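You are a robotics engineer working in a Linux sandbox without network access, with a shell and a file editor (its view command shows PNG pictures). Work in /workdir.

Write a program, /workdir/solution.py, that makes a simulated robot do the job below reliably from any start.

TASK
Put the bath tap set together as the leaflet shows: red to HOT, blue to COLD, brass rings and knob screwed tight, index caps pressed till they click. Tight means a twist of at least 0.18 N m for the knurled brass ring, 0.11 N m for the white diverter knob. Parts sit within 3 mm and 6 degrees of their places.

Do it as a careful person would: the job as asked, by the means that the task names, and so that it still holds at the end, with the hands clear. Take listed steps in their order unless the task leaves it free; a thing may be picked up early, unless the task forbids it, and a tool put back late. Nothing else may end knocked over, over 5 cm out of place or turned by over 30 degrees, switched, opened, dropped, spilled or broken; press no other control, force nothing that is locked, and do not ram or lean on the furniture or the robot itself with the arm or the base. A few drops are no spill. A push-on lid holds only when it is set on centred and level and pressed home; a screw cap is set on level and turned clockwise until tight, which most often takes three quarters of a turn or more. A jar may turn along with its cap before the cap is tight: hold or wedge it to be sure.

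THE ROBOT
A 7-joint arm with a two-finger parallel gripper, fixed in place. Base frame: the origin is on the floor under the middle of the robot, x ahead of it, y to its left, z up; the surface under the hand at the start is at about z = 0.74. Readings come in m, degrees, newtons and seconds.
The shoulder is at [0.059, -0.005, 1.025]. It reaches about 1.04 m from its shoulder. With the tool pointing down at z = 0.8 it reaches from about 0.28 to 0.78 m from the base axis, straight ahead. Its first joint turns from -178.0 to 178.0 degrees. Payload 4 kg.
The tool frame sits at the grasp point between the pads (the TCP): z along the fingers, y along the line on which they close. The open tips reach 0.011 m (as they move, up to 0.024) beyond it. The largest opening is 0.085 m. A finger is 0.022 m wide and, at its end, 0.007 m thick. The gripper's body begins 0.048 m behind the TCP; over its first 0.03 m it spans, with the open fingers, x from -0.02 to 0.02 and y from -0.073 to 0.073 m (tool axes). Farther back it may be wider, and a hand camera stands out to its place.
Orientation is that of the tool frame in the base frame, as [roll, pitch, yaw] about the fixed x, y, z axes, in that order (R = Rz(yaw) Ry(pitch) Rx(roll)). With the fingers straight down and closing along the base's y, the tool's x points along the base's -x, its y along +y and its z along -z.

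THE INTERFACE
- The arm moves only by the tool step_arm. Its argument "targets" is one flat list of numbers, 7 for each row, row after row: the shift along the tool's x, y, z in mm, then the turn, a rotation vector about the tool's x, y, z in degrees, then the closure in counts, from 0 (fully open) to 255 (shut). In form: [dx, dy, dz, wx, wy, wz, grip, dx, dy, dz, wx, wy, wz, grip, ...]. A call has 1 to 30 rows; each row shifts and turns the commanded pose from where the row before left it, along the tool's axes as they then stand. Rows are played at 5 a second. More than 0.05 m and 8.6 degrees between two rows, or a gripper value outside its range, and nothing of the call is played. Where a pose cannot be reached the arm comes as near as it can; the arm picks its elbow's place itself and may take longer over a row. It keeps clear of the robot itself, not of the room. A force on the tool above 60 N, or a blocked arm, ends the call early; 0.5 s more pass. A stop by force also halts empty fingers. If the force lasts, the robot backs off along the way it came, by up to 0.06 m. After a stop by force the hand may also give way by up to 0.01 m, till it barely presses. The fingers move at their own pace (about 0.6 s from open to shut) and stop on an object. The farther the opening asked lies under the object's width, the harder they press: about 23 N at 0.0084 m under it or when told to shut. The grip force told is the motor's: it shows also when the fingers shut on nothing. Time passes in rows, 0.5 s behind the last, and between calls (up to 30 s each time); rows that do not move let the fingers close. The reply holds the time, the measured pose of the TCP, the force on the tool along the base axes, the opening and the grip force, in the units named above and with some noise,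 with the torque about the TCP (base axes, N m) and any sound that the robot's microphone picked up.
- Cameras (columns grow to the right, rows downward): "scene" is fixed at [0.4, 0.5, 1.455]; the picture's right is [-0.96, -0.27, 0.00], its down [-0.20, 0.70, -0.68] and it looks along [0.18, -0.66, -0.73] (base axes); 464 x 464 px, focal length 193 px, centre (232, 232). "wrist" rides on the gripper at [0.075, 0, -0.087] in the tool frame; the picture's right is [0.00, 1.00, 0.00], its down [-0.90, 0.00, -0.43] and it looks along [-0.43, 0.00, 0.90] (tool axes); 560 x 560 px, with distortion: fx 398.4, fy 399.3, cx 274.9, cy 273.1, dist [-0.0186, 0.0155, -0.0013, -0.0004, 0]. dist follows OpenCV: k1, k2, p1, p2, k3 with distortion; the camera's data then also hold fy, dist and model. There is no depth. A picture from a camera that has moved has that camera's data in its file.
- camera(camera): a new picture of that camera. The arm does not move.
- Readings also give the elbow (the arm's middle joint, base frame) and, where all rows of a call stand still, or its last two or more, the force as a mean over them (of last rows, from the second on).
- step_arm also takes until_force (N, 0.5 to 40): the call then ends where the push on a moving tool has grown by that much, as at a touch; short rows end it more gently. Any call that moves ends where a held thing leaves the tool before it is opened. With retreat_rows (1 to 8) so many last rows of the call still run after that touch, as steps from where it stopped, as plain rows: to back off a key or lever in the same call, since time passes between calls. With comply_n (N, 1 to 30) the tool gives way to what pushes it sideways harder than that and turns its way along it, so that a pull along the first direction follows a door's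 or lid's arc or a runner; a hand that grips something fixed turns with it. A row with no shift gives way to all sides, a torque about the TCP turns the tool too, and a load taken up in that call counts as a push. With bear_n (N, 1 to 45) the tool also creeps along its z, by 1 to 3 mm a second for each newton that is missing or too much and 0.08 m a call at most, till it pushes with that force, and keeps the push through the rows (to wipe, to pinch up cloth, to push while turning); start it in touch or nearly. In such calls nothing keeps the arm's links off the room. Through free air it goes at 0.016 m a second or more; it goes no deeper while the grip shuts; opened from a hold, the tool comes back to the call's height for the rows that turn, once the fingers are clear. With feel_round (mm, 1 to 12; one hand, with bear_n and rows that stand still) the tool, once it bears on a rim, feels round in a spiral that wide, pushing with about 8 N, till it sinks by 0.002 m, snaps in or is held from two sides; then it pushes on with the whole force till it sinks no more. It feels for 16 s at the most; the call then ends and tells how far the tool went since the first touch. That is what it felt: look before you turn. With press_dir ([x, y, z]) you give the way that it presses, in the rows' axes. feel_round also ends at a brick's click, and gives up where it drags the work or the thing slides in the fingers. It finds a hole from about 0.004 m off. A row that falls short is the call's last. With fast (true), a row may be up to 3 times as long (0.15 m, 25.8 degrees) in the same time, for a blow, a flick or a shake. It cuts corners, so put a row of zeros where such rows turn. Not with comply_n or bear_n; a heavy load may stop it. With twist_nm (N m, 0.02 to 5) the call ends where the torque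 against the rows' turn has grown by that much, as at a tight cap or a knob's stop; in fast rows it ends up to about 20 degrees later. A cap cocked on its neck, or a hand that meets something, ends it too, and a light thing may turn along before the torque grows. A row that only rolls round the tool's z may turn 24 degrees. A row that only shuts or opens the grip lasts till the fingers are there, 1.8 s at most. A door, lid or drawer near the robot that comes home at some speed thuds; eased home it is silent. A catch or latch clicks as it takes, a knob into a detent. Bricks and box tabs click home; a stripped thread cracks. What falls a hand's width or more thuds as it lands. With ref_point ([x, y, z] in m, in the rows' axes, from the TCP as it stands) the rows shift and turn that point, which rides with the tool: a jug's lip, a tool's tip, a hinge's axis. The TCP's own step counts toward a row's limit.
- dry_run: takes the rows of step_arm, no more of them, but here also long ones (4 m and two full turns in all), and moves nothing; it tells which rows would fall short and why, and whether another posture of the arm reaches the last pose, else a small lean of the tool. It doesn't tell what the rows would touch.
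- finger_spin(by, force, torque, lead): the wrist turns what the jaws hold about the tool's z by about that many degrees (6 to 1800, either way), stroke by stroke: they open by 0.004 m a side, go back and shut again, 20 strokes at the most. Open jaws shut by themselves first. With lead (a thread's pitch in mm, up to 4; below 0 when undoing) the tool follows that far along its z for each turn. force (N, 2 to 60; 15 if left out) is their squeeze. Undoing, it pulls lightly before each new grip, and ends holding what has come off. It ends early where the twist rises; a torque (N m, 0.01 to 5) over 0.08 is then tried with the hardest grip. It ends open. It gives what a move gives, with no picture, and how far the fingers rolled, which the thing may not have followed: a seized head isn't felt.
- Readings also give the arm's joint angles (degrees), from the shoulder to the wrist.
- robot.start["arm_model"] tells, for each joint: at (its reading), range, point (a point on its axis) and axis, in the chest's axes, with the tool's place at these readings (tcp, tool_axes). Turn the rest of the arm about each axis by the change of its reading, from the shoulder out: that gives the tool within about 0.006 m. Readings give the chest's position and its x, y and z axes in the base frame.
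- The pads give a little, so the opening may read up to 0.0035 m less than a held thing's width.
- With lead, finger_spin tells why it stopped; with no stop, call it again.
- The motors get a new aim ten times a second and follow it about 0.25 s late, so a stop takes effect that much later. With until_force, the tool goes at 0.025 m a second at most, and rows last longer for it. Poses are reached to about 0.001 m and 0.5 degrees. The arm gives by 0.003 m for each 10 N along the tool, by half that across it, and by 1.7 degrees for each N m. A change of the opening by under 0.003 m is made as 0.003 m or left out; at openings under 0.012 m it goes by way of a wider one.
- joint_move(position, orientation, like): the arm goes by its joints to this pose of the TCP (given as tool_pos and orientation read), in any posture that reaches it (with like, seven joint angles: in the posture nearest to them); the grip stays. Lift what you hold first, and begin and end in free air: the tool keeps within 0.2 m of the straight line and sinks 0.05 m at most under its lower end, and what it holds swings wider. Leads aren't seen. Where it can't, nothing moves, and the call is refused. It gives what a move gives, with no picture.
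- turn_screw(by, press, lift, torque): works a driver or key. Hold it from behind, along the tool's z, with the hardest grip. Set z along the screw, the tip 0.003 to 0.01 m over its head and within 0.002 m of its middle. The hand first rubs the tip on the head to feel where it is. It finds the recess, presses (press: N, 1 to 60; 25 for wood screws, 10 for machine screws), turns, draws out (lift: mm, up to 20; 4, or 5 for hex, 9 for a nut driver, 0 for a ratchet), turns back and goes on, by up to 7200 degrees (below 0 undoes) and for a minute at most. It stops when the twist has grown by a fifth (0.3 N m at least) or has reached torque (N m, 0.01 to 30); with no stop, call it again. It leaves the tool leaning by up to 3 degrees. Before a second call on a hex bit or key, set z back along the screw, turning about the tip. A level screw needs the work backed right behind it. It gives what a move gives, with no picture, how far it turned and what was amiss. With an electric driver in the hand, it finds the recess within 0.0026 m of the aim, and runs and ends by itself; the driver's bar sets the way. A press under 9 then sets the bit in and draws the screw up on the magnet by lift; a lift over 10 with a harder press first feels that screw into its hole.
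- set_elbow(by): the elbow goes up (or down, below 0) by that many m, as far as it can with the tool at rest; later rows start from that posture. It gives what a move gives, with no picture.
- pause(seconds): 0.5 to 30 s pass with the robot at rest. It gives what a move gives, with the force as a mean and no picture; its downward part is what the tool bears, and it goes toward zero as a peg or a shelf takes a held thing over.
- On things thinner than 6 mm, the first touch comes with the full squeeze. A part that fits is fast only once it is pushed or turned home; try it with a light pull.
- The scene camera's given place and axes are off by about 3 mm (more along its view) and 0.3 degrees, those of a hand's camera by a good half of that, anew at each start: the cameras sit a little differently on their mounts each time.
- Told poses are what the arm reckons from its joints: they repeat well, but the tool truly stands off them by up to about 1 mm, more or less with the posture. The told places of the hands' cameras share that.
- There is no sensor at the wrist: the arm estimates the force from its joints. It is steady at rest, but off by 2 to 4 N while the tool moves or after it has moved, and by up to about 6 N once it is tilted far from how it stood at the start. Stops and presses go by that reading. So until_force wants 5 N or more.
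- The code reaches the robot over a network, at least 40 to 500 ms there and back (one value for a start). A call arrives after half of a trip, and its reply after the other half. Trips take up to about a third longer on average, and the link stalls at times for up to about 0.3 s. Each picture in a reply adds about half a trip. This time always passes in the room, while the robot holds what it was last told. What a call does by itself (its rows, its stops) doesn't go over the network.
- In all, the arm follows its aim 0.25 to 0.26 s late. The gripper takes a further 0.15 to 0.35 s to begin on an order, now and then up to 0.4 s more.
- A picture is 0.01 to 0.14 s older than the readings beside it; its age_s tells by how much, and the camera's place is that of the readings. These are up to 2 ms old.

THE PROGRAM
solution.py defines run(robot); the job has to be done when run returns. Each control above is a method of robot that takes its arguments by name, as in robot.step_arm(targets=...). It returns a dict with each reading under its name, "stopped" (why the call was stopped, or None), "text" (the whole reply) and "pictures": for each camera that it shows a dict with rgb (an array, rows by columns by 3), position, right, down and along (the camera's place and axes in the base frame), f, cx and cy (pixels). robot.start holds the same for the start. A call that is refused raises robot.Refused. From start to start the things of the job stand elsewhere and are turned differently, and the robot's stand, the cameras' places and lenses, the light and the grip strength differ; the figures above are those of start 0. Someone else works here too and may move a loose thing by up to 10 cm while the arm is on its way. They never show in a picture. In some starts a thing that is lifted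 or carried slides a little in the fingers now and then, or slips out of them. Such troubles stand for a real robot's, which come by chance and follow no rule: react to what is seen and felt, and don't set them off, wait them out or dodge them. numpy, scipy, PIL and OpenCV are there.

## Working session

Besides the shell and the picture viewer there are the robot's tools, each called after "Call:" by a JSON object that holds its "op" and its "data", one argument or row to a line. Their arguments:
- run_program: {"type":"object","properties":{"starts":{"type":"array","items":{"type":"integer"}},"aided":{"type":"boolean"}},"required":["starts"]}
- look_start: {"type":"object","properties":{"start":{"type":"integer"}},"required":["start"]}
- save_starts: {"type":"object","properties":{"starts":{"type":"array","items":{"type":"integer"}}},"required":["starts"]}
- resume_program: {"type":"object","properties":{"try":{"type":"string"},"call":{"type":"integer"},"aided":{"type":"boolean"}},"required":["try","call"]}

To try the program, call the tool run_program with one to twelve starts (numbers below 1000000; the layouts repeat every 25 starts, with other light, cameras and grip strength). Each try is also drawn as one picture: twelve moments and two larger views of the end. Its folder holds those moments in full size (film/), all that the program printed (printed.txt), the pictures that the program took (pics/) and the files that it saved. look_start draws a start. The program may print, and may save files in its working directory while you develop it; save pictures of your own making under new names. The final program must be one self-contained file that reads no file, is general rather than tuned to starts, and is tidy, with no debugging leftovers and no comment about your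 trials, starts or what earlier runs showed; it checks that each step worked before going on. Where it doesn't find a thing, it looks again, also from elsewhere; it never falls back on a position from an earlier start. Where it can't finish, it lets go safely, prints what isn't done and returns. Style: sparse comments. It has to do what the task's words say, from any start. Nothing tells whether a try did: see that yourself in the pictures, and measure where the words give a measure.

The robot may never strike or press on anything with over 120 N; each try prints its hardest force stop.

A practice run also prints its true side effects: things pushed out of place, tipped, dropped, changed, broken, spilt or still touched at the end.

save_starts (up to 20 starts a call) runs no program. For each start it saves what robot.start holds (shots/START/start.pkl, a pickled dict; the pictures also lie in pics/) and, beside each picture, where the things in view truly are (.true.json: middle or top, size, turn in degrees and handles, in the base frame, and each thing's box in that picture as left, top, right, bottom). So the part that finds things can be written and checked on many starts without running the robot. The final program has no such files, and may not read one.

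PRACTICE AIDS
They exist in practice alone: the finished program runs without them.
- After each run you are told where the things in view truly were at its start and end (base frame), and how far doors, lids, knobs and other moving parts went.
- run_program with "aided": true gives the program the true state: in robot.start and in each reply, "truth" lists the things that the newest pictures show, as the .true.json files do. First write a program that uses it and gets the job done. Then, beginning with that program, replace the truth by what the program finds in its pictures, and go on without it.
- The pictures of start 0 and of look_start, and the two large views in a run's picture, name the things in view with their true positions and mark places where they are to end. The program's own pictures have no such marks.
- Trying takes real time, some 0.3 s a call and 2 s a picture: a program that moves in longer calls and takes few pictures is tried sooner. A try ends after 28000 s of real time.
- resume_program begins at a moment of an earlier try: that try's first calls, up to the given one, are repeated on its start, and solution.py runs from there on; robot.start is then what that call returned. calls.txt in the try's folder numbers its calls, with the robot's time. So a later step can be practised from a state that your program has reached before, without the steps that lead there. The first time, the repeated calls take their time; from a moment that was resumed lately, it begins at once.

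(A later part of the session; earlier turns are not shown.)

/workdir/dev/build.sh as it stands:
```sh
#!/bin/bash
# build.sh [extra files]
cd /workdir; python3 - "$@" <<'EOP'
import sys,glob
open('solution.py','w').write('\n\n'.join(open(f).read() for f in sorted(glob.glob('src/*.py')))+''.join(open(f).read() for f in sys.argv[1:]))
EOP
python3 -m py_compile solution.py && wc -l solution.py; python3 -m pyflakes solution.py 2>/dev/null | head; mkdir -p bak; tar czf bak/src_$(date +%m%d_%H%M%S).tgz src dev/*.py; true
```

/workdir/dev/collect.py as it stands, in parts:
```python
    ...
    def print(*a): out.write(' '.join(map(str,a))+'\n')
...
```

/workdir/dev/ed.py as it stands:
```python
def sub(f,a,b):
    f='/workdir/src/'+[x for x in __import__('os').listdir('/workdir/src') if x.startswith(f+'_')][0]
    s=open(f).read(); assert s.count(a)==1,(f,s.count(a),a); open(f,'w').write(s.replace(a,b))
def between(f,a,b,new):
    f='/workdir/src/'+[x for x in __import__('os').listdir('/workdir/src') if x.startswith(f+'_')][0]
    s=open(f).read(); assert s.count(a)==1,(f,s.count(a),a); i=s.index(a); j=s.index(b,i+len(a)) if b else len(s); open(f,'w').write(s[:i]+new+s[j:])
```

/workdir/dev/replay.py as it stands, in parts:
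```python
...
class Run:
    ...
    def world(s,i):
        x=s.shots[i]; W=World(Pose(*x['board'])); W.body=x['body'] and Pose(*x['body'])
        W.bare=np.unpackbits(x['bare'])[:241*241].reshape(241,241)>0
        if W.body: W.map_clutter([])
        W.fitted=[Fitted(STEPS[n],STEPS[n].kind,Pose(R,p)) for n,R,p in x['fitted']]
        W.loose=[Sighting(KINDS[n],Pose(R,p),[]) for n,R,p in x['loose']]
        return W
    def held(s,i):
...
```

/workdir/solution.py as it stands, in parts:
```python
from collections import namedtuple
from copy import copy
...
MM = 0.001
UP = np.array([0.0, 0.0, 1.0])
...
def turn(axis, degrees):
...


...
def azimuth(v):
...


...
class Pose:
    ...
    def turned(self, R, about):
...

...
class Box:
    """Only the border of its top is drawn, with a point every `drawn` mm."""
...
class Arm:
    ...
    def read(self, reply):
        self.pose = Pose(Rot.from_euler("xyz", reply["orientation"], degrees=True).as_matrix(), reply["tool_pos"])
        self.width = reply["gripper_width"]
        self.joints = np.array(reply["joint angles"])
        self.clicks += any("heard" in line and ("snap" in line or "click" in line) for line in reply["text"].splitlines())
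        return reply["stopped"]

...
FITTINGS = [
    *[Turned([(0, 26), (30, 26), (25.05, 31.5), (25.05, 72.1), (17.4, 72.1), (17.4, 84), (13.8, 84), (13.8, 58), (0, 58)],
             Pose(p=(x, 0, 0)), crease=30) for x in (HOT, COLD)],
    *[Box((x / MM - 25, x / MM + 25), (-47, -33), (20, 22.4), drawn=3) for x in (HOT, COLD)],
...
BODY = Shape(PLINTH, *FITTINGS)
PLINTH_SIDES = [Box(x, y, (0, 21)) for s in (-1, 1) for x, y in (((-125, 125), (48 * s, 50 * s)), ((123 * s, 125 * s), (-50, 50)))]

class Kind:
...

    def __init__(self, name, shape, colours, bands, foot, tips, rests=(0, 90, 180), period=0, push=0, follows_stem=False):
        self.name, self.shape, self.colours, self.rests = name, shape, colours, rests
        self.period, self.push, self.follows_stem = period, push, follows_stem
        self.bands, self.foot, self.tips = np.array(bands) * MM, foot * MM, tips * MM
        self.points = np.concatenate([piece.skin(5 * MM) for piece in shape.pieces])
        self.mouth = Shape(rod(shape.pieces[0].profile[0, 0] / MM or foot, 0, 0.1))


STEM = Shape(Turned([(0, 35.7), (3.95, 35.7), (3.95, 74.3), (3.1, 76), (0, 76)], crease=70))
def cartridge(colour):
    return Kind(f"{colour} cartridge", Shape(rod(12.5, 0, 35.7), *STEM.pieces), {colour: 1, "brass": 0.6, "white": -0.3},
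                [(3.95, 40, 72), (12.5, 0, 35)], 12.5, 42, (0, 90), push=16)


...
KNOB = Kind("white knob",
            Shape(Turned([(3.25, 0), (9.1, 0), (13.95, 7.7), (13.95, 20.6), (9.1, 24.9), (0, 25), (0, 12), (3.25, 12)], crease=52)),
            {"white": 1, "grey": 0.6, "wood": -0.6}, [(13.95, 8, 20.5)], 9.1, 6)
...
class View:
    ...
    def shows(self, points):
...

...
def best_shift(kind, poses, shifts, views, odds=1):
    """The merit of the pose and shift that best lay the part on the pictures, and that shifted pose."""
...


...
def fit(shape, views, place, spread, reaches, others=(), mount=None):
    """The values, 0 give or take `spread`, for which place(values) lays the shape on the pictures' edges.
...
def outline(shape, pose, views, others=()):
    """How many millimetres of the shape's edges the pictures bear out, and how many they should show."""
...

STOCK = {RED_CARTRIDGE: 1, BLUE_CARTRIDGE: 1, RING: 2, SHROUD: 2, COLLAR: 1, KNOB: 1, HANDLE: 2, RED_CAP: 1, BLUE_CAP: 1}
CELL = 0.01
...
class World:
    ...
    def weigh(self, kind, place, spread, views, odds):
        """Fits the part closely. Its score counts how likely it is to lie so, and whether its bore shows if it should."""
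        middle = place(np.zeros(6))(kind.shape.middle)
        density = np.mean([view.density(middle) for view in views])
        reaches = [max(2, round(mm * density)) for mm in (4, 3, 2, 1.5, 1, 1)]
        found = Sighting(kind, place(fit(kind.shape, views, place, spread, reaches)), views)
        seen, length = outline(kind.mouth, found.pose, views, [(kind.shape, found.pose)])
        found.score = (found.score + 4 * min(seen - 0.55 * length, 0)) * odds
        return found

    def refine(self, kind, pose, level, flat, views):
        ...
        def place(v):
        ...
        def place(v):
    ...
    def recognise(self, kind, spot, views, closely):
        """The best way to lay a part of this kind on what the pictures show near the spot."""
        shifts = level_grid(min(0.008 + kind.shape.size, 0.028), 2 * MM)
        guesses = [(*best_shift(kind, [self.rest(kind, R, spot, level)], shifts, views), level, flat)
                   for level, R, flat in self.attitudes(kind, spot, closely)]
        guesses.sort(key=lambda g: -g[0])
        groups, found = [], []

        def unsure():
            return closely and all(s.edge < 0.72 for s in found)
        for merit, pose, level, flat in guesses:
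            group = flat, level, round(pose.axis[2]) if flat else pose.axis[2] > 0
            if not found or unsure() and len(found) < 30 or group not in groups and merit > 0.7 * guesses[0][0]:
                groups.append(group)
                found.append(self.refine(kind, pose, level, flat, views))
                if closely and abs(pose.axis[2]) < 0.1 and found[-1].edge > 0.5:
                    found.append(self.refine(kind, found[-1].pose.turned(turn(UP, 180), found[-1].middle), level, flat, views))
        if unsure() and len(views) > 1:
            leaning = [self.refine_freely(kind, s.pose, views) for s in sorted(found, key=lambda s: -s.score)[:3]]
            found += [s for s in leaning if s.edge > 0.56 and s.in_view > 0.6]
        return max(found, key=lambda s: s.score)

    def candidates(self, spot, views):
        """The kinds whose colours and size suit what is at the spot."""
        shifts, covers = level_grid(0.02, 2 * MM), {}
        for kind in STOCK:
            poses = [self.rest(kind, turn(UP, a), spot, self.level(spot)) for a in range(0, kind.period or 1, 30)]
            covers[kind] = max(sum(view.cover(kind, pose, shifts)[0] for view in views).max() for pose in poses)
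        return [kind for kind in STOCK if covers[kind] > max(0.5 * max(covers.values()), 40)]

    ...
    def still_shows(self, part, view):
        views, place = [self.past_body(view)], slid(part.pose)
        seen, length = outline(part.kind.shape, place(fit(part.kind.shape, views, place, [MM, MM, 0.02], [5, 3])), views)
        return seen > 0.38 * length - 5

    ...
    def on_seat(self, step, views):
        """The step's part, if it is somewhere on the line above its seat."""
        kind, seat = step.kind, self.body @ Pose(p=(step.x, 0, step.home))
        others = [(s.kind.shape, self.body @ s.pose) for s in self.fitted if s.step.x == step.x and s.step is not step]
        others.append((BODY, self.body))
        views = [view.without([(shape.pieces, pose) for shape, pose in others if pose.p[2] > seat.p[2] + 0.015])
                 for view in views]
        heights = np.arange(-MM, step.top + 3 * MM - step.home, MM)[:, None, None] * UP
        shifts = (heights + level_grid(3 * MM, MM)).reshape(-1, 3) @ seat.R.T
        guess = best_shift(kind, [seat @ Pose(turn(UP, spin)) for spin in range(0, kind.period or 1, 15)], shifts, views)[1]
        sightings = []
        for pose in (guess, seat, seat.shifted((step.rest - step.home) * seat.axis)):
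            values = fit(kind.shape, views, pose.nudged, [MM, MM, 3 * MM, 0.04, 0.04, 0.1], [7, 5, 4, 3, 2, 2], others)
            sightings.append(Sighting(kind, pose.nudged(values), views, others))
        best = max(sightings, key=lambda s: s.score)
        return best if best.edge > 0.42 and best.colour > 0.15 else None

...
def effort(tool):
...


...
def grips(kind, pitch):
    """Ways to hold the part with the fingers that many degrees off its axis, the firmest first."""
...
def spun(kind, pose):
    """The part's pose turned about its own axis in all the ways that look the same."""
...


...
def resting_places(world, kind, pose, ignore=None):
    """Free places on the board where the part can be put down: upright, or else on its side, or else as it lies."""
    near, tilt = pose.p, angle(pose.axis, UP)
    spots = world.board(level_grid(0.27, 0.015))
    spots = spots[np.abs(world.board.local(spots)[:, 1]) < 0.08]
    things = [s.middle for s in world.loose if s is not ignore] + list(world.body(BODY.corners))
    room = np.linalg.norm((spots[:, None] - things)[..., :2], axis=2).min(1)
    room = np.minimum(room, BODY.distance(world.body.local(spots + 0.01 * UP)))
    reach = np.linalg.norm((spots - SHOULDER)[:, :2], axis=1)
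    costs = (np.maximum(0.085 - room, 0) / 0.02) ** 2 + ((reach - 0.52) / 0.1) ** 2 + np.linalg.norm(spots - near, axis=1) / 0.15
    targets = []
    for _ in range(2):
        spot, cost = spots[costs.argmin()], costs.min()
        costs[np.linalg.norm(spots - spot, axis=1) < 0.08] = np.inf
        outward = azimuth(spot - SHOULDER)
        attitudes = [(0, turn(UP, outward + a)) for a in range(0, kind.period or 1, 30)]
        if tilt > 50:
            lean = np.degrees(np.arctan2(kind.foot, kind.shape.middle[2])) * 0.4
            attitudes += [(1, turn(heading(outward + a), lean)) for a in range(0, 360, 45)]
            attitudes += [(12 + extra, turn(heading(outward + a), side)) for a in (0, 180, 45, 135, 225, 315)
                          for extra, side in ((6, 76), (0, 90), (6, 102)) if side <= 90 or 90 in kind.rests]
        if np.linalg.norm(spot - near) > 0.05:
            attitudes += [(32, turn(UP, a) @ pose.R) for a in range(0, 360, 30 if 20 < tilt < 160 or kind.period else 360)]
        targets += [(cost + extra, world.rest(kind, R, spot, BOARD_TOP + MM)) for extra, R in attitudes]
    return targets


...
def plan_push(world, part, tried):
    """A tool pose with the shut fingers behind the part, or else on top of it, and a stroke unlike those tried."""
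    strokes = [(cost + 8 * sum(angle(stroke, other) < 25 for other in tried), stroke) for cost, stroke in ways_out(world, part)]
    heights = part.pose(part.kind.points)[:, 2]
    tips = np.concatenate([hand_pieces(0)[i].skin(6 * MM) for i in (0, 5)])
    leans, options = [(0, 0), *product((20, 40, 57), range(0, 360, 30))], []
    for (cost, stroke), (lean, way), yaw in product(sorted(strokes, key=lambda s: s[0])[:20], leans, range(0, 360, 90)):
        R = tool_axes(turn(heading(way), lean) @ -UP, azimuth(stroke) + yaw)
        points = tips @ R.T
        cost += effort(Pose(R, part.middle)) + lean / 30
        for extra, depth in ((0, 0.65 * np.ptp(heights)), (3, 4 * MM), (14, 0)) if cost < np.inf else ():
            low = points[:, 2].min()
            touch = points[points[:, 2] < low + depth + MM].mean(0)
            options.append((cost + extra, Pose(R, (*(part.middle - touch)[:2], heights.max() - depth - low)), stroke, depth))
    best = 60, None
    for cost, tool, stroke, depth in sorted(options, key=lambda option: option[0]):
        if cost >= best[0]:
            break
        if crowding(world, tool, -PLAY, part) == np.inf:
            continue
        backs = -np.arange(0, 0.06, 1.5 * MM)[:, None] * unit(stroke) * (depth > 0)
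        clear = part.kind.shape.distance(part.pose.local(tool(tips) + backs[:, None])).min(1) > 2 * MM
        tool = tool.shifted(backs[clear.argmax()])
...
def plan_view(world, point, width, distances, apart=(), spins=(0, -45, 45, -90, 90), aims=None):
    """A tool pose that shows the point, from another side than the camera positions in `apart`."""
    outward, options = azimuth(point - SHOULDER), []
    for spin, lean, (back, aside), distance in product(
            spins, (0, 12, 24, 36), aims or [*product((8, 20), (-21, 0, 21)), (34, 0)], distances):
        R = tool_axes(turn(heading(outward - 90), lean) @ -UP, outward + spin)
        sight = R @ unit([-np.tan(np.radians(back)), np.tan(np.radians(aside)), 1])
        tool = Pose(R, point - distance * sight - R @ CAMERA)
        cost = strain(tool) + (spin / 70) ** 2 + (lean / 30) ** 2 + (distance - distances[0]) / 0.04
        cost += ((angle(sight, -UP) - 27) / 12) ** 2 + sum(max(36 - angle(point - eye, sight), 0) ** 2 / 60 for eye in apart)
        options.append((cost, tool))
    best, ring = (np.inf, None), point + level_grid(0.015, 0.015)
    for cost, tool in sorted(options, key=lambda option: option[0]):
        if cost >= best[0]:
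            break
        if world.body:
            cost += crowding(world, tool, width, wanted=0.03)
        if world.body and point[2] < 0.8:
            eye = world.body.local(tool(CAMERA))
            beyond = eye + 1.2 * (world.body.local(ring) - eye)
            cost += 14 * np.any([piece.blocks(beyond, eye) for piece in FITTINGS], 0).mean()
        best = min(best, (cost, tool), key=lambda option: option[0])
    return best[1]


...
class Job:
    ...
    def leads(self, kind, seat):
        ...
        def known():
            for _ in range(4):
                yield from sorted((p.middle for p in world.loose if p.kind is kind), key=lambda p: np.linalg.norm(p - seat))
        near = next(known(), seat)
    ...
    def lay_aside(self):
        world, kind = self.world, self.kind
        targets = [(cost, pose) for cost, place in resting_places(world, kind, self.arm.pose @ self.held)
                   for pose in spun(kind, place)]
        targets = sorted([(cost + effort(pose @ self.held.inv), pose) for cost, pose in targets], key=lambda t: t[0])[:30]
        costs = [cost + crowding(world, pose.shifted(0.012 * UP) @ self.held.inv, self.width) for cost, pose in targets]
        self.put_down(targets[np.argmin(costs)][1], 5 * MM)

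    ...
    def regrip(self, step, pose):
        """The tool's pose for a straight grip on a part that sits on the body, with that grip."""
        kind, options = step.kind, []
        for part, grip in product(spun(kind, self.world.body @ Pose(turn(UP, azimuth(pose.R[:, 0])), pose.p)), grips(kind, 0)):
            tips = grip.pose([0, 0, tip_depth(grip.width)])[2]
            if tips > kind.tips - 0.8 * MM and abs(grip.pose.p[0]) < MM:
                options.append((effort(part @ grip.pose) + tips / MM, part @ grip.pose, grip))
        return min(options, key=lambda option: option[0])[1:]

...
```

```bash
cd /workdir && cp solution.py /tmp/before.py && python3 - <<'EOF'
exec(open('dev/ed.py').read())
def brk(f, before, after, indent):
    sub(f, before+' '+after, before+'\n'+' '*indent+after)
brk('c','or "click" in line)','for line in reply',27)
brk('d','(17.4, 72.1), (17.4, 84),','(13.8, 84), (13.8, 58), (0, 58)],\n',14)
sub('d','(0, 58)],\n             Pose(p=(x, 0, 0)), crease=30)','(0, 58)], Pose(p=(x, 0, 0)), crease=30)')
brk('d','[Box(x, y, (0, 21)) for s in (-1, 1)','for x, y in',16)
brk('d','colours, bands, foot, tips,','rests=(0, 90, 180)',17)
brk('d','*STEM.pieces),','{colour: 1, "brass": 0.6, "white": -0.3},\n',16)
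sub('d','"white": -0.3},\n                [(3.95, 40, 72), (12.5, 0, 35)], 12.5','"white": -0.3}, [(3.95, 40, 72), (12.5, 0, 35)],\n                12.5')
brk('d','(13.95, 20.6), (9.1, 24.9),','(0, 25), (0, 12)',26)
brk('f','COLLAR: 1, KNOB: 1,','HANDLE: 2',9)
sub('f','Its score counts how likely it is to lie so, and whether its bore shows if it should.','Its score counts how likely it is to lie so, and whether its bore shows.')
sub('f','''                    found.append(self.refine(kind, found[-1].pose.turned(turn(UP, 180), found[-1].middle), level, flat, views))
''','''                    reverse = found[-1].pose.turned(turn(UP, 180), found[-1].middle)
                    found.append(self.refine(kind, reverse, level, flat, views))
''')
sub('f','''        seen, length = outline(part.kind.shape, place(fit(part.kind.shape, views, place, [MM, MM, 0.02], [5, 3])), views)
''','''        pose = place(fit(part.kind.shape, views, place, [MM, MM, 0.02], [5, 3]))
        seen, length = outline(part.kind.shape, pose, views)
''')
sub('f','''        guess = best_shift(kind, [seat @ Pose(turn(UP, spin)) for spin in range(0, kind.period or 1, 15)], shifts, views)[1]
''','''        spins = [seat @ Pose(turn(UP, spin)) for spin in range(0, kind.period or 1, 15)]
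        guess = best_shift(kind, spins, shifts, views)[1]
''')
sub('g','''((reach - 0.52) / 0.1) ** 2 + np.linalg.norm(spots - near, axis=1) / 0.15
''','''((reach - 0.52) / 0.1) ** 2
    costs += np.linalg.norm(spots - near, axis=1) / 0.15
''')
brk('g','[(32, turn(UP, a) @ pose.R)','for a in range',26)
brk('g','for other in tried), stroke)','for cost, stroke in ways_out',15)
sub('g','''            options.append((cost + extra, Pose(R, (*(part.middle - touch)[:2], heights.max() - depth - low)), stroke, depth))
''','''            tool = Pose(R, (*(part.middle - touch)[:2], heights.max() - depth - low))
            options.append((cost + extra, tool, stroke, depth))
''')
sub('g','''/ 12) ** 2 + sum(max(36''','''/ 12) ** 2
        cost += sum(max(36''')
brk('h','for p in world.loose if p.kind is kind),','key=lambda p: np.linalg.norm(p - seat))',34)
sub('h','''        targets = sorted([(cost + effort(pose @ self.held.inv), pose) for cost, pose in targets], key=lambda t: t[0])[:30]
''','''        targets = sorted([(cost + effort(pose @ self.held.inv), pose) for cost, pose in targets],
                         key=lambda target: target[0])[:30]
''')
sub('h','''        for part, grip in product(spun(kind, self.world.body @ Pose(turn(UP, azimuth(pose.R[:, 0])), pose.p)), grips(kind, 0)):
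''','''        upright = self.world.body @ Pose(turn(UP, azimuth(pose.R[:, 0])), pose.p)
        for part, grip in product(spun(kind, upright), grips(kind, 0)):
''')
sub('a','from collections import namedtuple','''"""Puts the bath tap set together in the leaflet's order.

Parts are found by laying models of their shapes on the wrist camera's pictures. Each one is slid onto the tap body
by feel, screwed or pressed home where it has to be, and looked at again before the next is fetched.
"""
from collections import namedtuple''')
EOF
dev/build.sh; awk 'length>120{print FILENAME": "FNR": "$0}' src/*.py; python3 - <<'EOF'
import ast,difflib
a,b=[ast.unparse(ast.parse(open(f).read())).splitlines() for f in ('/tmp/before.py','/workdir/solution.py')]
print('\n'.join(l[:190] for l in difflib.unified_diff(a,b,n=0,lineterm='') if not l.startswith('@@')))
EOF
```

```text
1859 solution.py
--- 
+++ 
+"""Puts the bath tap set together in the leaflet's order.
+
+Parts are found by laying models of their shapes on the wrist camera's pictures. Each one is slid onto the tap body
+by feel, screwed or pressed home where it has to be, and looked at again before the next is fetched.
+"""
-        """Fits the part closely. Its score counts how likely it is to lie so, and whether its bore shows if it should."""
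+        """Fits the part closely. Its score counts how likely it is to lie so, and whether its bore shows."""
-                    found.append(self.refine(kind, found[-1].pose.turned(turn(UP, 180), found[-1].middle), level, flat, views))
+                    reverse = found[-1].pose.turned(turn(UP, 180), found[-1].middle)
+                    found.append(self.refine(kind, reverse, level, flat, views))
-        seen, length = outline(part.kind.shape, place(fit(part.kind.shape, views, place, [MM, MM, 0.02], [5, 3])), views)
+        pose = place(fit(part.kind.shape, views, place, [MM, MM, 0.02], [5, 3]))
+        seen, length = outline(part.kind.shape, pose, views)
-        guess = best_shift(kind, [seat @ Pose(turn(UP, spin)) for spin in range(0, kind.period or 1, 15)], shifts, views)[1]
+        spins = [seat @ Pose(turn(UP, spin)) for spin in range(0, kind.period or 1, 15)]
+        guess = best_shift(kind, spins, shifts, views)[1]
-    costs = (np.maximum(0.085 - room, 0) / 0.02) ** 2 + ((reach - 0.52) / 0.1) ** 2 + np.linalg.norm(spots - near, axis=1) / 0.15
+    costs = (np.maximum(0.085 - room, 0) / 0.02) ** 2 + ((reach - 0.52) / 0.1) ** 2
+    costs += np.linalg.norm(spots - near, axis=1) / 0.15
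-            options.append((cost + extra, Pose(R, (*(part.middle - touch)[:2], heights.max() - depth - low)), stroke, depth))
+            tool = Pose(R, (*(part.middle - touch)[:2], heights.max() - depth - low))
+            options.append((cost + extra, tool, stroke, depth))
-        cost += ((angle(sight, -UP) - 27) / 12) ** 2 + sum((max(36 - angle(point - eye, sight), 0) ** 2 / 60 for eye in apart))
+        cost += ((angle(sight, -UP) - 27) / 12) ** 2
+        cost += sum((max(36 - angle(point - eye, sight), 0) ** 2 / 60 for eye in apart))
-        targets = sorted([(cost + effort(pose @ self.held.inv), pose) for cost, pose in targets], key=lambda t: t[0])[:30]
+        targets = sorted([(cost + effort(pose @ self.held.inv), pose) for cost, pose in targets], key=lambda target: target[0])[:30]
-        for part, grip in product(spun(kind, self.world.body @ Pose(turn(UP, azimuth(pose.R[:, 0])), pose.p)), grips(kind, 0)):
+        upright = self.world.body @ Pose(turn(UP, azimuth(pose.R[:, 0])), pose.p)
+        for part, grip in product(spun(kind, upright), grips(kind, 0)):
```

Call:
{"op": "run_program", "data": {
  "starts": [1000,1001,1002,1003,1004,1005,1006,1007,1008,1009,1010,1011]
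}}

```text
start 1000: the program ran to its end; ended at 1164 s after 402 calls; force stops 0; side effects: none; picture: runs/024_start1000/film.png
truly, at the start (base frame, m): bath tap body middle [0.611, 0.013, 0.802], turned -103.0 degrees; red tap cartridge middle [0.748, 0.165, 0.788], turned -36.0 degrees; chrome shroud middle [0.542, 0.239, 0.763], turned -54.0 degrees; cross handle middle [0.651, 0.189, 0.762], turned -58.0 degrees; blue tap cartridge middle [0.691, -0.163, 0.788], turned 108.0 degrees; chrome shroud middle [0.546, -0.276, 0.765], turned -41.0 degrees; cross handle middle [0.57, -0.201, 0.762], turned -109.0 degrees; black diverter collar middle [0.474, 0.009, 0.748], turned 70.0 degrees; knurled brass ring middle [0.786, 0.247, 0.761], turned 60.0 degrees; red index cap middle [0.587, 0.326, 0.756], turned 4.0 degrees; knurled brass ring middle [0.645, -0.26, 0.761], turned -131.0 degrees; blue index cap middle [0.468, -0.171, 0.756], turned 146.0 degrees; white diverter knob middle [0.501, -0.136, 0.762], turned -103.0 degrees; green work board middle [0.621, 0.011, 0.745], turned -103.0 degrees
truly, at the end (base frame, m): bath tap body middle [0.612, 0.013, 0.802], turned -103.0 degrees; chrome shroud middle [0.667, 0.078, 0.837], turned -64.0 degrees; cross handle middle [0.668, 0.077, 0.865], turned -102.0 degrees; chrome shroud middle [0.635, -0.069, 0.837], turned -20.0 degrees; cross handle middle [0.634, -0.069, 0.865], turned -103.0 degrees; black diverter collar middle [0.65, 0.004, 0.836], turned 70.0 degrees; red index cap middle [0.667, 0.078, 0.884], turned -21.0 degrees; blue index cap middle [0.634, -0.069, 0.884], turned 161.0 degrees; white diverter knob middle [0.651, 0.005, 0.856], turned -88.0 degrees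; green work board middle [0.621, 0.011, 0.745], turned -103.0 degrees; tap leaflet middle [0.907, -0.008, 0.873], turned -102.0 degrees

start 1001: the program ran to its end; ended at 1123 s after 419 calls; force stops 0; side effects: none; picture: runs/024_start1001/film.png
truly, at the start (base frame, m): bath tap body middle [0.609, 0.246, 0.802], turned -79.0 degrees; red tap cartridge middle [0.652, 0.483, 0.788], turned 40.0 degrees; chrome shroud middle [0.556, 0.511, 0.765], turned -79.0 degrees; cross handle middle [0.558, 0.436, 0.762], turned -84.0 degrees; blue tap cartridge middle [0.739, 0.1, 0.788], turned -25.0 degrees; chrome shroud middle [0.694, -0.008, 0.765], turned 28.0 degrees; cross handle middle [0.645, 0.07, 0.762], turned -34.0 degrees; knurled brass ring middle [0.629, 0.542, 0.761], turned 78.0 degrees; knurled brass ring middle [0.78, -0.011, 0.761], turned 39.0 degrees; blue index cap middle [0.63, -0.011, 0.756], turned -123.0 degrees; white diverter knob middle [0.564, -0.075, 0.762], turned 53.0 degrees; folded pyjama top middle [0.706, -0.208, 0.771], turned -77.0 degrees; folded pyjama top middle [0.715, -0.202, 0.75], turned -80.0 degrees
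truly, at the end (base frame, m): bath tap body middle [0.61, 0.247, 0.802], turned -79.0 degrees; chrome shroud middle [0.634, 0.328, 0.837], turned -95.0 degrees; cross handle middle [0.634, 0.328, 0.865], turned -78.0 degrees; chrome shroud middle [0.665, 0.181, 0.837], turned 45.0 degrees; cross handle middle [0.664, 0.181, 0.865], turned 11.0 degrees; black diverter collar middle [0.648, 0.254, 0.836], turned -113.0 degrees; red index cap middle [0.634, 0.328, 0.884], turned 149.0 degrees; blue index cap middle [0.664, 0.181, 0.884], turned -104.0 degrees; white diverter knob middle [0.649, 0.255, 0.856], turned 80.0 degrees; green work board middle [0.619, 0.248, 0.745], turned -79.0 degrees; tap leaflet middle [0.855, 0.318, 0.873], turned -80.0 degrees

start 1002: the program ran to its end; ended at 1264 s after 448 calls; force stops 0; side effects: none; picture: runs/024_start1002/film.png
truly, at the start (base frame, m): bath tap body middle [0.187, -0.44, 0.802], turned 82.0 degrees; red tap cartridge middle [0.369, -0.619, 0.788], turned 179.0 degrees; chrome shroud middle [0.503, -0.478, 0.765], turned 61.0 degrees; cross handle middle [0.371, -0.539, 0.762], turned -136.0 degrees; blue tap cartridge middle [0.265, -0.658, 0.788], turned 136.0 degrees; chrome shroud middle [-0.087, -0.679, 0.761], turned 3.0 degrees; cross handle middle [0.009, -0.589, 0.762], turned 47.0 degrees; black diverter collar middle [0.343, -0.432, 0.758], turned -48.0 degrees; knurled brass ring middle [0.493, -0.661, 0.761], turned -54.0 degrees; red index cap middle [0.413, -0.666, 0.756], turned 31.0 degrees; knurled brass ring middle [-0.105, -0.528, 0.761], turned 54.0 degrees; white diverter knob middle [0.023, -0.456, 0.762], turned 179.0 degrees; green work board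 middle [0.191, -0.545, 0.745], turned 179.0 degrees
truly, at the end (base frame, m): bath tap body middle [0.187, -0.44, 0.802], turned 82.0 degrees; chrome shroud middle [0.158, -0.36, 0.837], turned 31.0 degrees; cross handle middle [0.158, -0.361, 0.865], turned 172.0 degrees; chrome shroud middle [0.137, -0.51, 0.837], turned -16.0 degrees; cross handle middle [0.137, -0.51, 0.865], turned 82.0 degrees; black diverter collar middle [0.148, -0.436, 0.836], turned -69.0 degrees; red index cap middle [0.137, -0.509, 0.884], turned 12.0 degrees; blue index cap middle [0.158, -0.361, 0.884], turned 96.0 degrees; white diverter knob middle [0.148, -0.435, 0.856], turned -170.0 degrees; green work board middle [0.191, -0.545, 0.745], turned 179.0 degrees
The brass ring slipped out of the fingers.
The brass ring slipped out of the fingers.

start 1003: the program ran to its end; ended at 1307 s after 450 calls; force stops 0; side effects: none; picture: runs/024_start1003/film.png
truly, at the start (base frame, m): bath tap body middle [0.563, 0.28, 0.802], turned -85.0 degrees; red tap cartridge middle [0.626, 0.466, 0.788], turned -85.0 degrees; chrome shroud middle [0.441, 0.553, 0.765], turned 1.0 degrees; cross handle middle [0.546, 0.459, 0.762], turned -40.0 degrees; blue tap cartridge middle [0.685, 0.103, 0.788], turned -162.0 degrees; chrome shroud middle [0.669, 0.019, 0.765], turned 94.0 degrees; cross handle middle [0.579, 0.101, 0.762], turned -40.0 degrees; black diverter collar middle [0.436, 0.302, 0.748], turned -52.0 degrees; knurled brass ring middle [0.618, 0.519, 0.761], turned -2.0 degrees; red index cap middle [0.417, 0.49, 0.75], turned -89.0 degrees; knurled brass ring middle [0.487, 0.076, 0.761], turned -59.0 degrees; white diverter knob middle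 [0.406, -0.007, 0.754], turned 78.0 degrees
truly, at the end (base frame, m): bath tap body middle [0.564, 0.28, 0.802], turned -85.0 degrees; chrome shroud middle [0.598, 0.358, 0.837], turned -21.0 degrees; cross handle middle [0.597, 0.359, 0.865], turned -84.0 degrees; chrome shroud middle [0.611, 0.21, 0.837], turned 114.0 degrees; cross handle middle [0.611, 0.21, 0.865], turned -85.0 degrees; red index cap middle [0.597, 0.359, 0.884], turned 17.0 degrees; blue index cap middle [0.61, 0.209, 0.884], turned -55.0 degrees; white diverter knob middle [0.603, 0.284, 0.856], turned 27.0 degrees; green work board middle [0.573, 0.281, 0.745], turned -85.0 degrees; tap leaflet middle [0.839, 0.197, 0.873], turned -91.0 degrees

start 1004: the program ran to its end; ended at 1232 s after 463 calls; force stops 0; side effects: none; picture: runs/024_start1004/film.png
truly, at the start (base frame, m): bath tap body middle [0.607, 0.242, 0.802], turned -16.0 degrees; red tap cartridge middle [0.716, 0.458, 0.788], turned -61.0 degrees; chrome shroud middle [0.61, 0.529, 0.765], turned 83.0 degrees; cross handle middle [0.63, 0.418, 0.762], turned -46.0 degrees; blue tap cartridge middle [0.741, 0.022, 0.788], turned -145.0 degrees; chrome shroud middle [0.655, -0.029, 0.765], turned -172.0 degrees; cross handle middle [0.621, 0.058, 0.762], turned -46.0 degrees; black diverter collar middle [0.555, 0.41, 0.758], turned -91.0 degrees; knurled brass ring middle [0.754, 0.517, 0.761], turned 72.0 degrees; red index cap middle [0.511, 0.473, 0.751], turned -14.0 degrees; knurled brass ring middle [0.757, -0.072, 0.758], turned -164.0 degrees; blue index cap middle [0.598, -0.08, 0.756], turned -169.0 degrees; white diverter knob middle [0.547, 0.07, 0.762], turned -91.0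 degrees; folded pyjama top middle [0.619, -0.227, 0.771], turned -90.0 degrees; folded pyjama top middle [0.629, -0.223, 0.75], turned -93.0 degrees
truly, at the end (base frame, m): bath tap body middle [0.607, 0.242, 0.802], turned -16.0 degrees; chrome shroud middle [0.69, 0.259, 0.837], turned 67.0 degrees; cross handle middle [0.546, 0.302, 0.865], turned -16.0 degrees; chrome shroud middle [0.547, 0.302, 0.837], turned -141.0 degrees; cross handle middle [0.691, 0.261, 0.865], turned -106.0 degrees; black diverter collar middle [0.619, 0.281, 0.836], turned -105.0 degrees; red index cap middle [0.546, 0.301, 0.884], turned -176.0 degrees; blue index cap middle [0.69, 0.26, 0.884], turned -124.0 degrees; white diverter knob middle [0.618, 0.281, 0.856], turned -83.0 degrees; green work board middle [0.636, 0.238, 0.745], turned -91.0 degrees; tap leaflet middle [0.912, 0.29, 0.873], turned -94.0 degrees
The blue cartridge slipped out of the fingers.
The chrome shroud slipped out of the fingers.

start 1005: the program ran to its end; ended at 1133 s after 417 calls; force stops 0; side effects: none; picture: runs/024_start1005/film.png
truly, at the start (base frame, m): bath tap body middle [0.394, -0.504, 0.802], turned -124.0 degrees; red tap cartridge middle [0.594, -0.435, 0.788], turned -33.0 degrees; chrome shroud middle [0.477, -0.185, 0.763], turned 142.0 degrees; cross handle middle [0.518, -0.332, 0.762], turned 56.0 degrees; blue tap cartridge middle [0.355, -0.726, 0.788], turned 119.0 degrees; chrome shroud middle [0.233, -0.734, 0.765], turned -20.0 degrees; cross handle middle [0.292, -0.652, 0.762], turned -79.0 degrees; black diverter collar middle [0.337, -0.323, 0.748], turned 174.0 degrees; knurled brass ring middle [0.566, -0.27, 0.761], turned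 -80.0 degrees; red index cap middle [0.669, -0.33, 0.756], turned 117.0 degrees; knurled brass ring middle [0.35, -0.796, 0.761], turned -137.0 degrees; blue index cap middle [0.136, -0.693, 0.756], turned -151.0 degrees; white diverter knob middle [0.236, -0.602, 0.762], turned -124.0 degrees; yellow pyjama top middle [0.656, -0.122, 0.772], its own corners (two of the hem, then the upper outer ends) [[0.615, -0.19, 0.741], [0.648, -0.125, 0.741], [0.765, -0.137, 0.741], [0.561, -0.124, 0.741]], the middle of its top edge [0.721, -0.065, 0.745], 20% lying open
truly, at the end (base frame, m): bath tap body middle [0.394, -0.504, 0.802], turned -124.0 degrees; chrome shroud middle [0.47, -0.466, 0.837], turned 118.0 degrees; cross handle middle [0.47, -0.465, 0.865], turned 55.0 degrees; chrome shroud middle [0.385, -0.589, 0.837], turned -4.0 degrees; cross handle middle [0.385, -0.589, 0.865], turned -35.0 degrees; black diverter collar middle [0.427, -0.526, 0.836], turned 170.0 degrees; blue index cap middle [0.385, -0.589, 0.884], turned -129.0 degrees; white diverter knob middle [0.427, -0.527, 0.856], turned -111.0 degrees; green work board middle [0.402, -0.51, 0.745], turned -124.0 degrees; tap leaflet middle [0.617, -0.646, 0.873], turned -128.0 degrees

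start 1006: the program ran to its end; ended at 1151 s after 448 calls; force stops 0; side effects: none; picture: runs/024_start1006/film.png
truly, at the start (base frame, m): bath tap body middle [0.199, -0.533, 0.802], turned -99.0 degrees; red tap cartridge middle [0.223, -0.704, 0.788], turned -103.0 degrees; chrome shroud middle [0.477, -0.7, 0.765], turned -30.0 degrees; cross handle middle [0.354, -0.604, 0.762], turned -143.0 degrees; blue tap cartridge middle [0.015, -0.669, 0.788], turned -8.0 degrees; chrome shroud middle [-0.092, -0.543, 0.765], turned 172.0 degrees; cross handle middle [-0.003, -0.555, 0.762], turned -143.0 degrees; black diverter collar middle [0.34, -0.474, 0.748], turned 64.0 degrees; knurled brass ring middle [0.438, -0.49, 0.757], turned 2.0 degrees; red index cap middle [0.46, -0.59, 0.756], turned -32.0 degrees; knurled brass ring middle [-0.116, -0.659, 0.761], turned 55.0 degrees; blue index cap middle [-0.084, -0.463, 0.756], turned 159.0 degrees; white diverter knob middle [-0.009, -0.485, 0.762], turned 81.0 degrees; green work board middle [0.174, -0.59, 0.745], turned 172.0 degrees
truly, at the end (base frame, m): bath tap body middle [0.199, -0.533, 0.802], turned -99.0 degrees; chrome shroud middle [0.227, -0.613, 0.837], turned -46.0 degrees; cross handle middle [0.227, -0.613, 0.865], turned 172.0 degrees; chrome shroud middle [0.25, -0.465, 0.837], turned -149.0 degrees; cross handle middle [0.251, -0.466, 0.865], turned 171.0 degrees; black diverter collar middle [0.239, -0.54, 0.836], turned 66.0 degrees; red index cap middle [0.251, -0.466, 0.884], turned -44.0 degrees; blue index cap middle [0.227, -0.614, 0.884], turned 163.0 degrees; white diverter knob middle [0.239, -0.54, 0.856], turned 108.0 degrees; green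 work board middle [0.174, -0.59, 0.745], turned 172.0 degrees; yellow pyjama top middle [0.634, -0.643, 0.772], its own corners (two of the hem, then the upper outer ends) [[0.555, -0.637, 0.741], [0.628, -0.638, 0.741], [0.67, -0.747, 0.741], [0.59, -0.56, 0.741]], the middle of its top edge [0.714, -0.677, 0.745], 20% lying open
The cross handle slipped out of the fingers.
The blue index cap slipped out of the fingers.

start 1007: the program ran to its end; ended at 1367 s after 485 calls; force stops 0; side effects: none; picture: runs/024_start1007/film.png
truly, at the start (base frame, m): bath tap body middle [0.624, 0.208, 0.802], turned -96.0 degrees; red tap cartridge middle [0.732, 0.401, 0.788], turned 49.0 degrees; chrome shroud middle [0.631, 0.524, 0.765], turned 60.0 degrees; cross handle middle [0.642, 0.387, 0.762], turned -51.0 degrees; blue tap cartridge middle [0.716, 0.04, 0.788], turned 24.0 degrees; chrome shroud middle [0.596, -0.061, 0.765], turned -96.0 degrees; cross handle middle [0.612, 0.014, 0.762], turned -89.0 degrees; black diverter collar middle [0.498, 0.159, 0.753], turned 76.0 degrees; knurled brass ring middle [0.795, 0.502, 0.757], turned -98.0 degrees; red index cap middle [0.528, 0.448, 0.751], turned -82.0 degrees; knurled brass ring middle [0.479, -0.06, 0.759], turned -85.0 degrees; blue index cap middle [0.742, -0.045, 0.75], turned 111.0 degrees; white diverter knob middle [0.44, 0.029, 0.752], turned -81.0 degrees; green work board middle [0.634, 0.207, 0.745], turned -96.0 degrees; folded pyjama top middle [0.582, -0.255, 0.771], turned -95.0 degrees; folded pyjama top middle [0.592, -0.252, 0.75], turned -97.0 degrees
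truly, at the end (base frame, m): bath tap body middle [0.624, 0.208, 0.802], turned -96.0 degrees; chrome shroud middle [0.672, 0.278, 0.837], turned 42.0 degrees; cross handle middle [0.672, 0.278, 0.865], turned -95.0 degrees; chrome shroud middle [0.655, 0.13, 0.837], turned -79.0 degrees; cross handle middle [0.656, 0.129, 0.865], turned -96.0 degrees; red index cap middle [0.672, 0.279, 0.884], turned 134.0 degrees; blue index cap middle [0.656, 0.129, 0.884], turned 165.0 degrees; white diverter knob middle [0.664, 0.204, 0.856], turned 52.0 degrees; green work board middle [0.634, 0.207, 0.745], turned -96.0 degrees; tap leaflet middle [0.911, 0.245, 0.873], turned -99.0 degrees

start 1008: the program ran to its end; ended at 1403 s after 500 calls; force stops 0; side effects: none; picture: runs/024_start1008/film.png
truly, at the start (base frame, m): bath tap body middle [0.575, 0.292, 0.802], turned -78.0 degrees; red tap cartridge middle [0.652, 0.513, 0.788], turned 31.0 degrees; chrome shroud middle [0.65, 0.632, 0.761], turned 100.0 degrees; cross handle middle [0.538, 0.468, 0.762], turned -33.0 degrees; blue tap cartridge middle [0.735, 0.109, 0.788], turned -146.0 degrees; chrome shroud middle [0.63, 0.027, 0.765], turned -78.0 degrees; cross handle middle [0.612, 0.116, 0.762], turned -33.0 degrees; black diverter collar middle [0.42, 0.416, 0.748], turned 17.0 degrees; knurled brass ring middle [0.578, 0.586, 0.761], turned 72.0 degrees; knurled brass ring middle [0.508, 0.092, 0.761], turned -165.0 degrees; blue index cap middle [0.57, -0.031, 0.756], turned -124.0 degrees; white diverter knob middle [0.545, 0.024, 0.762], turned -6.0 degrees; green work board middle [0.585, 0.294, 0.745], turned -78.0 degrees
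truly, at the end (base frame, m): bath tap body middle [0.575, 0.292, 0.802], turned -78.0 degrees; chrome shroud middle [0.63, 0.227, 0.837], turned -1.0 degrees; cross handle middle [0.599, 0.374, 0.865], turned -78.0 degrees; chrome shroud middle [0.599, 0.374, 0.837], turned -46.0 degrees; cross handle middle [0.629, 0.227, 0.865], turned 10.0 degrees; black diverter collar middle [0.615, 0.301, 0.836], turned 26.0 degrees; red index cap middle [0.599, 0.373, 0.884], turned -42.0 degrees; blue index cap middle [0.63, 0.227, 0.884], turned -98.0 degrees; white diverter knob middle [0.614, 0.3, 0.856], turned 12.0 degrees; green work board middle [0.585, 0.294, 0.745], turned -78.0 degrees; tap leaflet middle [0.85, 0.369, 0.873], turned -82.0 degrees

start 1009: the program ran to its end; ended at 1151 s after 414 calls; force stops 0; side effects: none; picture: runs/024_start1009/film.png
truly, at the start (base frame, m): bath tap body middle [0.557, 0.079, 0.802], turned -179.0 degrees; red tap cartridge middle [0.724, -0.042, 0.788], turned -138.0 degrees; chrome shroud middle [0.757, 0.348, 0.765], turned 153.0 degrees; cross handle middle [0.701, 0.269, 0.762], turned 135.0 degrees; blue tap cartridge middle [0.757, 0.055, 0.788], turned -67.0 degrees; chrome shroud middle [0.607, -0.218, 0.765], turned 129.0 degrees; cross handle middle [0.619, -0.122, 0.762], turned -58.0 degrees; black diverter collar middle [0.625, 0.236, 0.758], turned -103.0 degrees; knurled brass ring middle [0.834, 0.312, 0.761], turned 135.0 degrees; red index cap middle [0.631, 0.376, 0.756], turned -145.0 degrees; knurled brass ring middle [0.691, -0.194, 0.761], turned 73.0 degrees; blue index cap middle [0.535, -0.143, 0.756], turned -99.0 degrees; white diverter knob middle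 [0.522, -0.097, 0.762], turned -114.0 degrees
truly, at the end (base frame, m): bath tap body middle [0.558, 0.079, 0.802], turned -179.0 degrees; chrome shroud middle [0.633, 0.04, 0.837], turned 115.0 degrees; cross handle middle [0.483, 0.038, 0.865], turned 91.0 degrees; chrome shroud middle [0.483, 0.038, 0.837], turned 156.0 degrees; cross handle middle [0.633, 0.041, 0.865], turned -90.0 degrees; black diverter collar middle [0.559, 0.039, 0.836], turned -121.0 degrees; blue index cap middle [0.483, 0.038, 0.884], turned -77.0 degrees; white diverter knob middle [0.558, 0.039, 0.856], turned -103.0 degrees; green work board middle [0.67, 0.051, 0.745], turned -103.0 degrees

start 1010: the program ran to its end; ended at 1129 s after 412 calls; force stops 0; side effects: none; picture: runs/024_start1010/film.png
truly, at the start (base frame, m): bath tap body middle [0.274, -0.531, 0.802], turned -147.0 degrees; red tap cartridge middle [0.405, -0.597, 0.788], turned 26.0 degrees; chrome shroud middle [0.412, -0.284, 0.761], turned 38.0 degrees; cross handle middle [0.457, -0.432, 0.762], turned -130.0 degrees; blue tap cartridge middle [0.171, -0.688, 0.788], turned 149.0 degrees; chrome shroud middle [0.048, -0.68, 0.765], turned -147.0 degrees; cross handle middle [0.123, -0.63, 0.762], turned -102.0 degrees; black diverter collar middle [0.375, -0.375, 0.758], turned -147.0 degrees; knurled brass ring middle [0.562, -0.423, 0.761], turned -137.0 degrees; red index cap middle [0.535, -0.492, 0.756], turned -68.0 degrees; knurled brass ring middle [0.09, -0.724, 0.761], turned 122.0 degrees; white diverter knob middle [0.115, -0.772, 0.762], turned 53.0 degrees; yellow pyjama top middle [0.661, -0.277, 0.772], its own corners (two of the hem, then the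 upper outer ends) [[0.598, -0.325, 0.741], [0.653, -0.278, 0.741], [0.756, -0.332, 0.741], [0.573, -0.243, 0.741]], the middle of its top edge [0.743, -0.25, 0.745], 20% lying open
truly, at the end (base frame, m): bath tap body middle [0.274, -0.532, 0.802], turned -147.0 degrees; chrome shroud middle [0.233, -0.606, 0.837], turned -27.0 degrees; cross handle middle [0.358, -0.524, 0.865], turned -146.0 degrees; chrome shroud middle [0.359, -0.524, 0.837], turned -115.0 degrees; cross handle middle [0.233, -0.607, 0.865], turned -57.0 degrees; black diverter collar middle [0.296, -0.566, 0.836], turned -164.0 degrees; red index cap middle [0.358, -0.524, 0.884], turned -82.0 degrees; blue index cap middle [0.233, -0.607, 0.884], turned 169.0 degrees; white diverter knob middle [0.296, -0.565, 0.856], turned 67.0 degrees; green work board middle [0.279, -0.54, 0.745], turned -147.0 degrees; tap leaflet middle [0.447, -0.747, 0.873], turned -149.0 degrees

start 1011: the program ran to its end; ended at 1205 s after 472 calls; force stops 0; side effects: none; picture: runs/024_start1011/film.png
truly, at the start (base frame, m): bath tap body middle [0.285, -0.524, 0.802], turned -150.0 degrees; red tap cartridge middle [0.5, -0.544, 0.788], turned 106.0 degrees; chrome shroud middle [0.611, -0.498, 0.762], turned -122.0 degrees; cross handle middle [0.475, -0.431, 0.762], turned -126.0 degrees; blue tap cartridge middle [0.183, -0.726, 0.788], turned -147.0 degrees; chrome shroud middle [0.039, -0.684, 0.765], turned -114.0 degrees; cross handle middle [0.137, -0.64, 0.762], turned -62.0 degrees; black diverter collar middle [0.323, -0.344, 0.748], turned -158.0 degrees; knurled brass ring middle [0.523, -0.293, 0.761], turned -28.0 degrees; red index cap middle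 [0.604, -0.396, 0.75], turned 121.0 degrees; knurled brass ring middle [0.097, -0.736, 0.761], turned 10.0 degrees; blue index cap middle [0.061, -0.597, 0.756], turned -56.0 degrees; white diverter knob middle [0.1, -0.545, 0.762], turned -150.0 degrees; green work board middle [0.29, -0.533, 0.745], turned -150.0 degrees
truly, at the end (base frame, m): bath tap body middle [0.285, -0.524, 0.802], turned -150.0 degrees; chrome shroud middle [0.369, -0.52, 0.837], turned -89.0 degrees; cross handle middle [0.37, -0.521, 0.865], turned -150.0 degrees; chrome shroud middle [0.24, -0.598, 0.837], turned -95.0 degrees; cross handle middle [0.241, -0.597, 0.865], turned -60.0 degrees; black diverter collar middle [0.305, -0.558, 0.836], turned -171.0 degrees; red index cap middle [0.37, -0.521, 0.884], turned -44.0 degrees; blue index cap middle [0.24, -0.597, 0.884], turned -39.0 degrees; white diverter knob middle [0.305, -0.559, 0.856], turned -140.0 degrees; green work board middle [0.29, -0.533, 0.745], turned -150.0 degrees; tap leaflet middle [0.344, -0.814, 0.873], turned -156.0 degrees
The red cartridge slipped out of the fingers.
```

```bash
cd /workdir && python3 - <<'EOF'
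import cv2,glob,numpy as np,json
tiles=[]
for s in (1003,1005,1007,1009):
    fs=sorted(glob.glob(f'runs/024_start{s}/pics/*_wrist.png'),key=lambda f:int(f.split('/')[-1].split('_')[0]))
    row=[]
    for f in (fs[-4],fs[-3],fs[-1]):
        im=cv2.resize(cv2.imread(f),(420,420)); cv2.putText(im,str(s),(5,20),0,0.7,(0,255,255),2); row.append(im)
    tiles.append(np.vstack(row))
cv2.imwrite('v/end024.png',np.hstack(tiles))
EOF
for d in runs/024_start*; do echo $d spins $(grep -c finger_spin $d/calls.txt) printed: $(cat $d/printed.txt | tr '\n' ' '); done
```

```text
runs/024_start1000 spins 10 printed:
runs/024_start1001 spins 10 printed:
runs/024_start1002 spins 10 printed: The brass ring slipped out of the fingers. The brass ring slipped out of the fingers.
runs/024_start1003 spins 10 printed:
runs/024_start1004 spins 9 printed: The blue cartridge slipped out of the fingers. The chrome shroud slipped out of the fingers.
runs/024_start1005 spins 10 printed:
runs/024_start1006 spins 10 printed: The cross handle slipped out of the fingers. The blue index cap slipped out of the fingers.
runs/024_start1007 spins 9 printed:
runs/024_start1008 spins 12 printed:
runs/024_start1009 spins 9 printed:
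runs/024_start1010 spins 9 printed:
runs/024_start1011 spins 9 printed: The red cartridge slipped out of the fingers.
```

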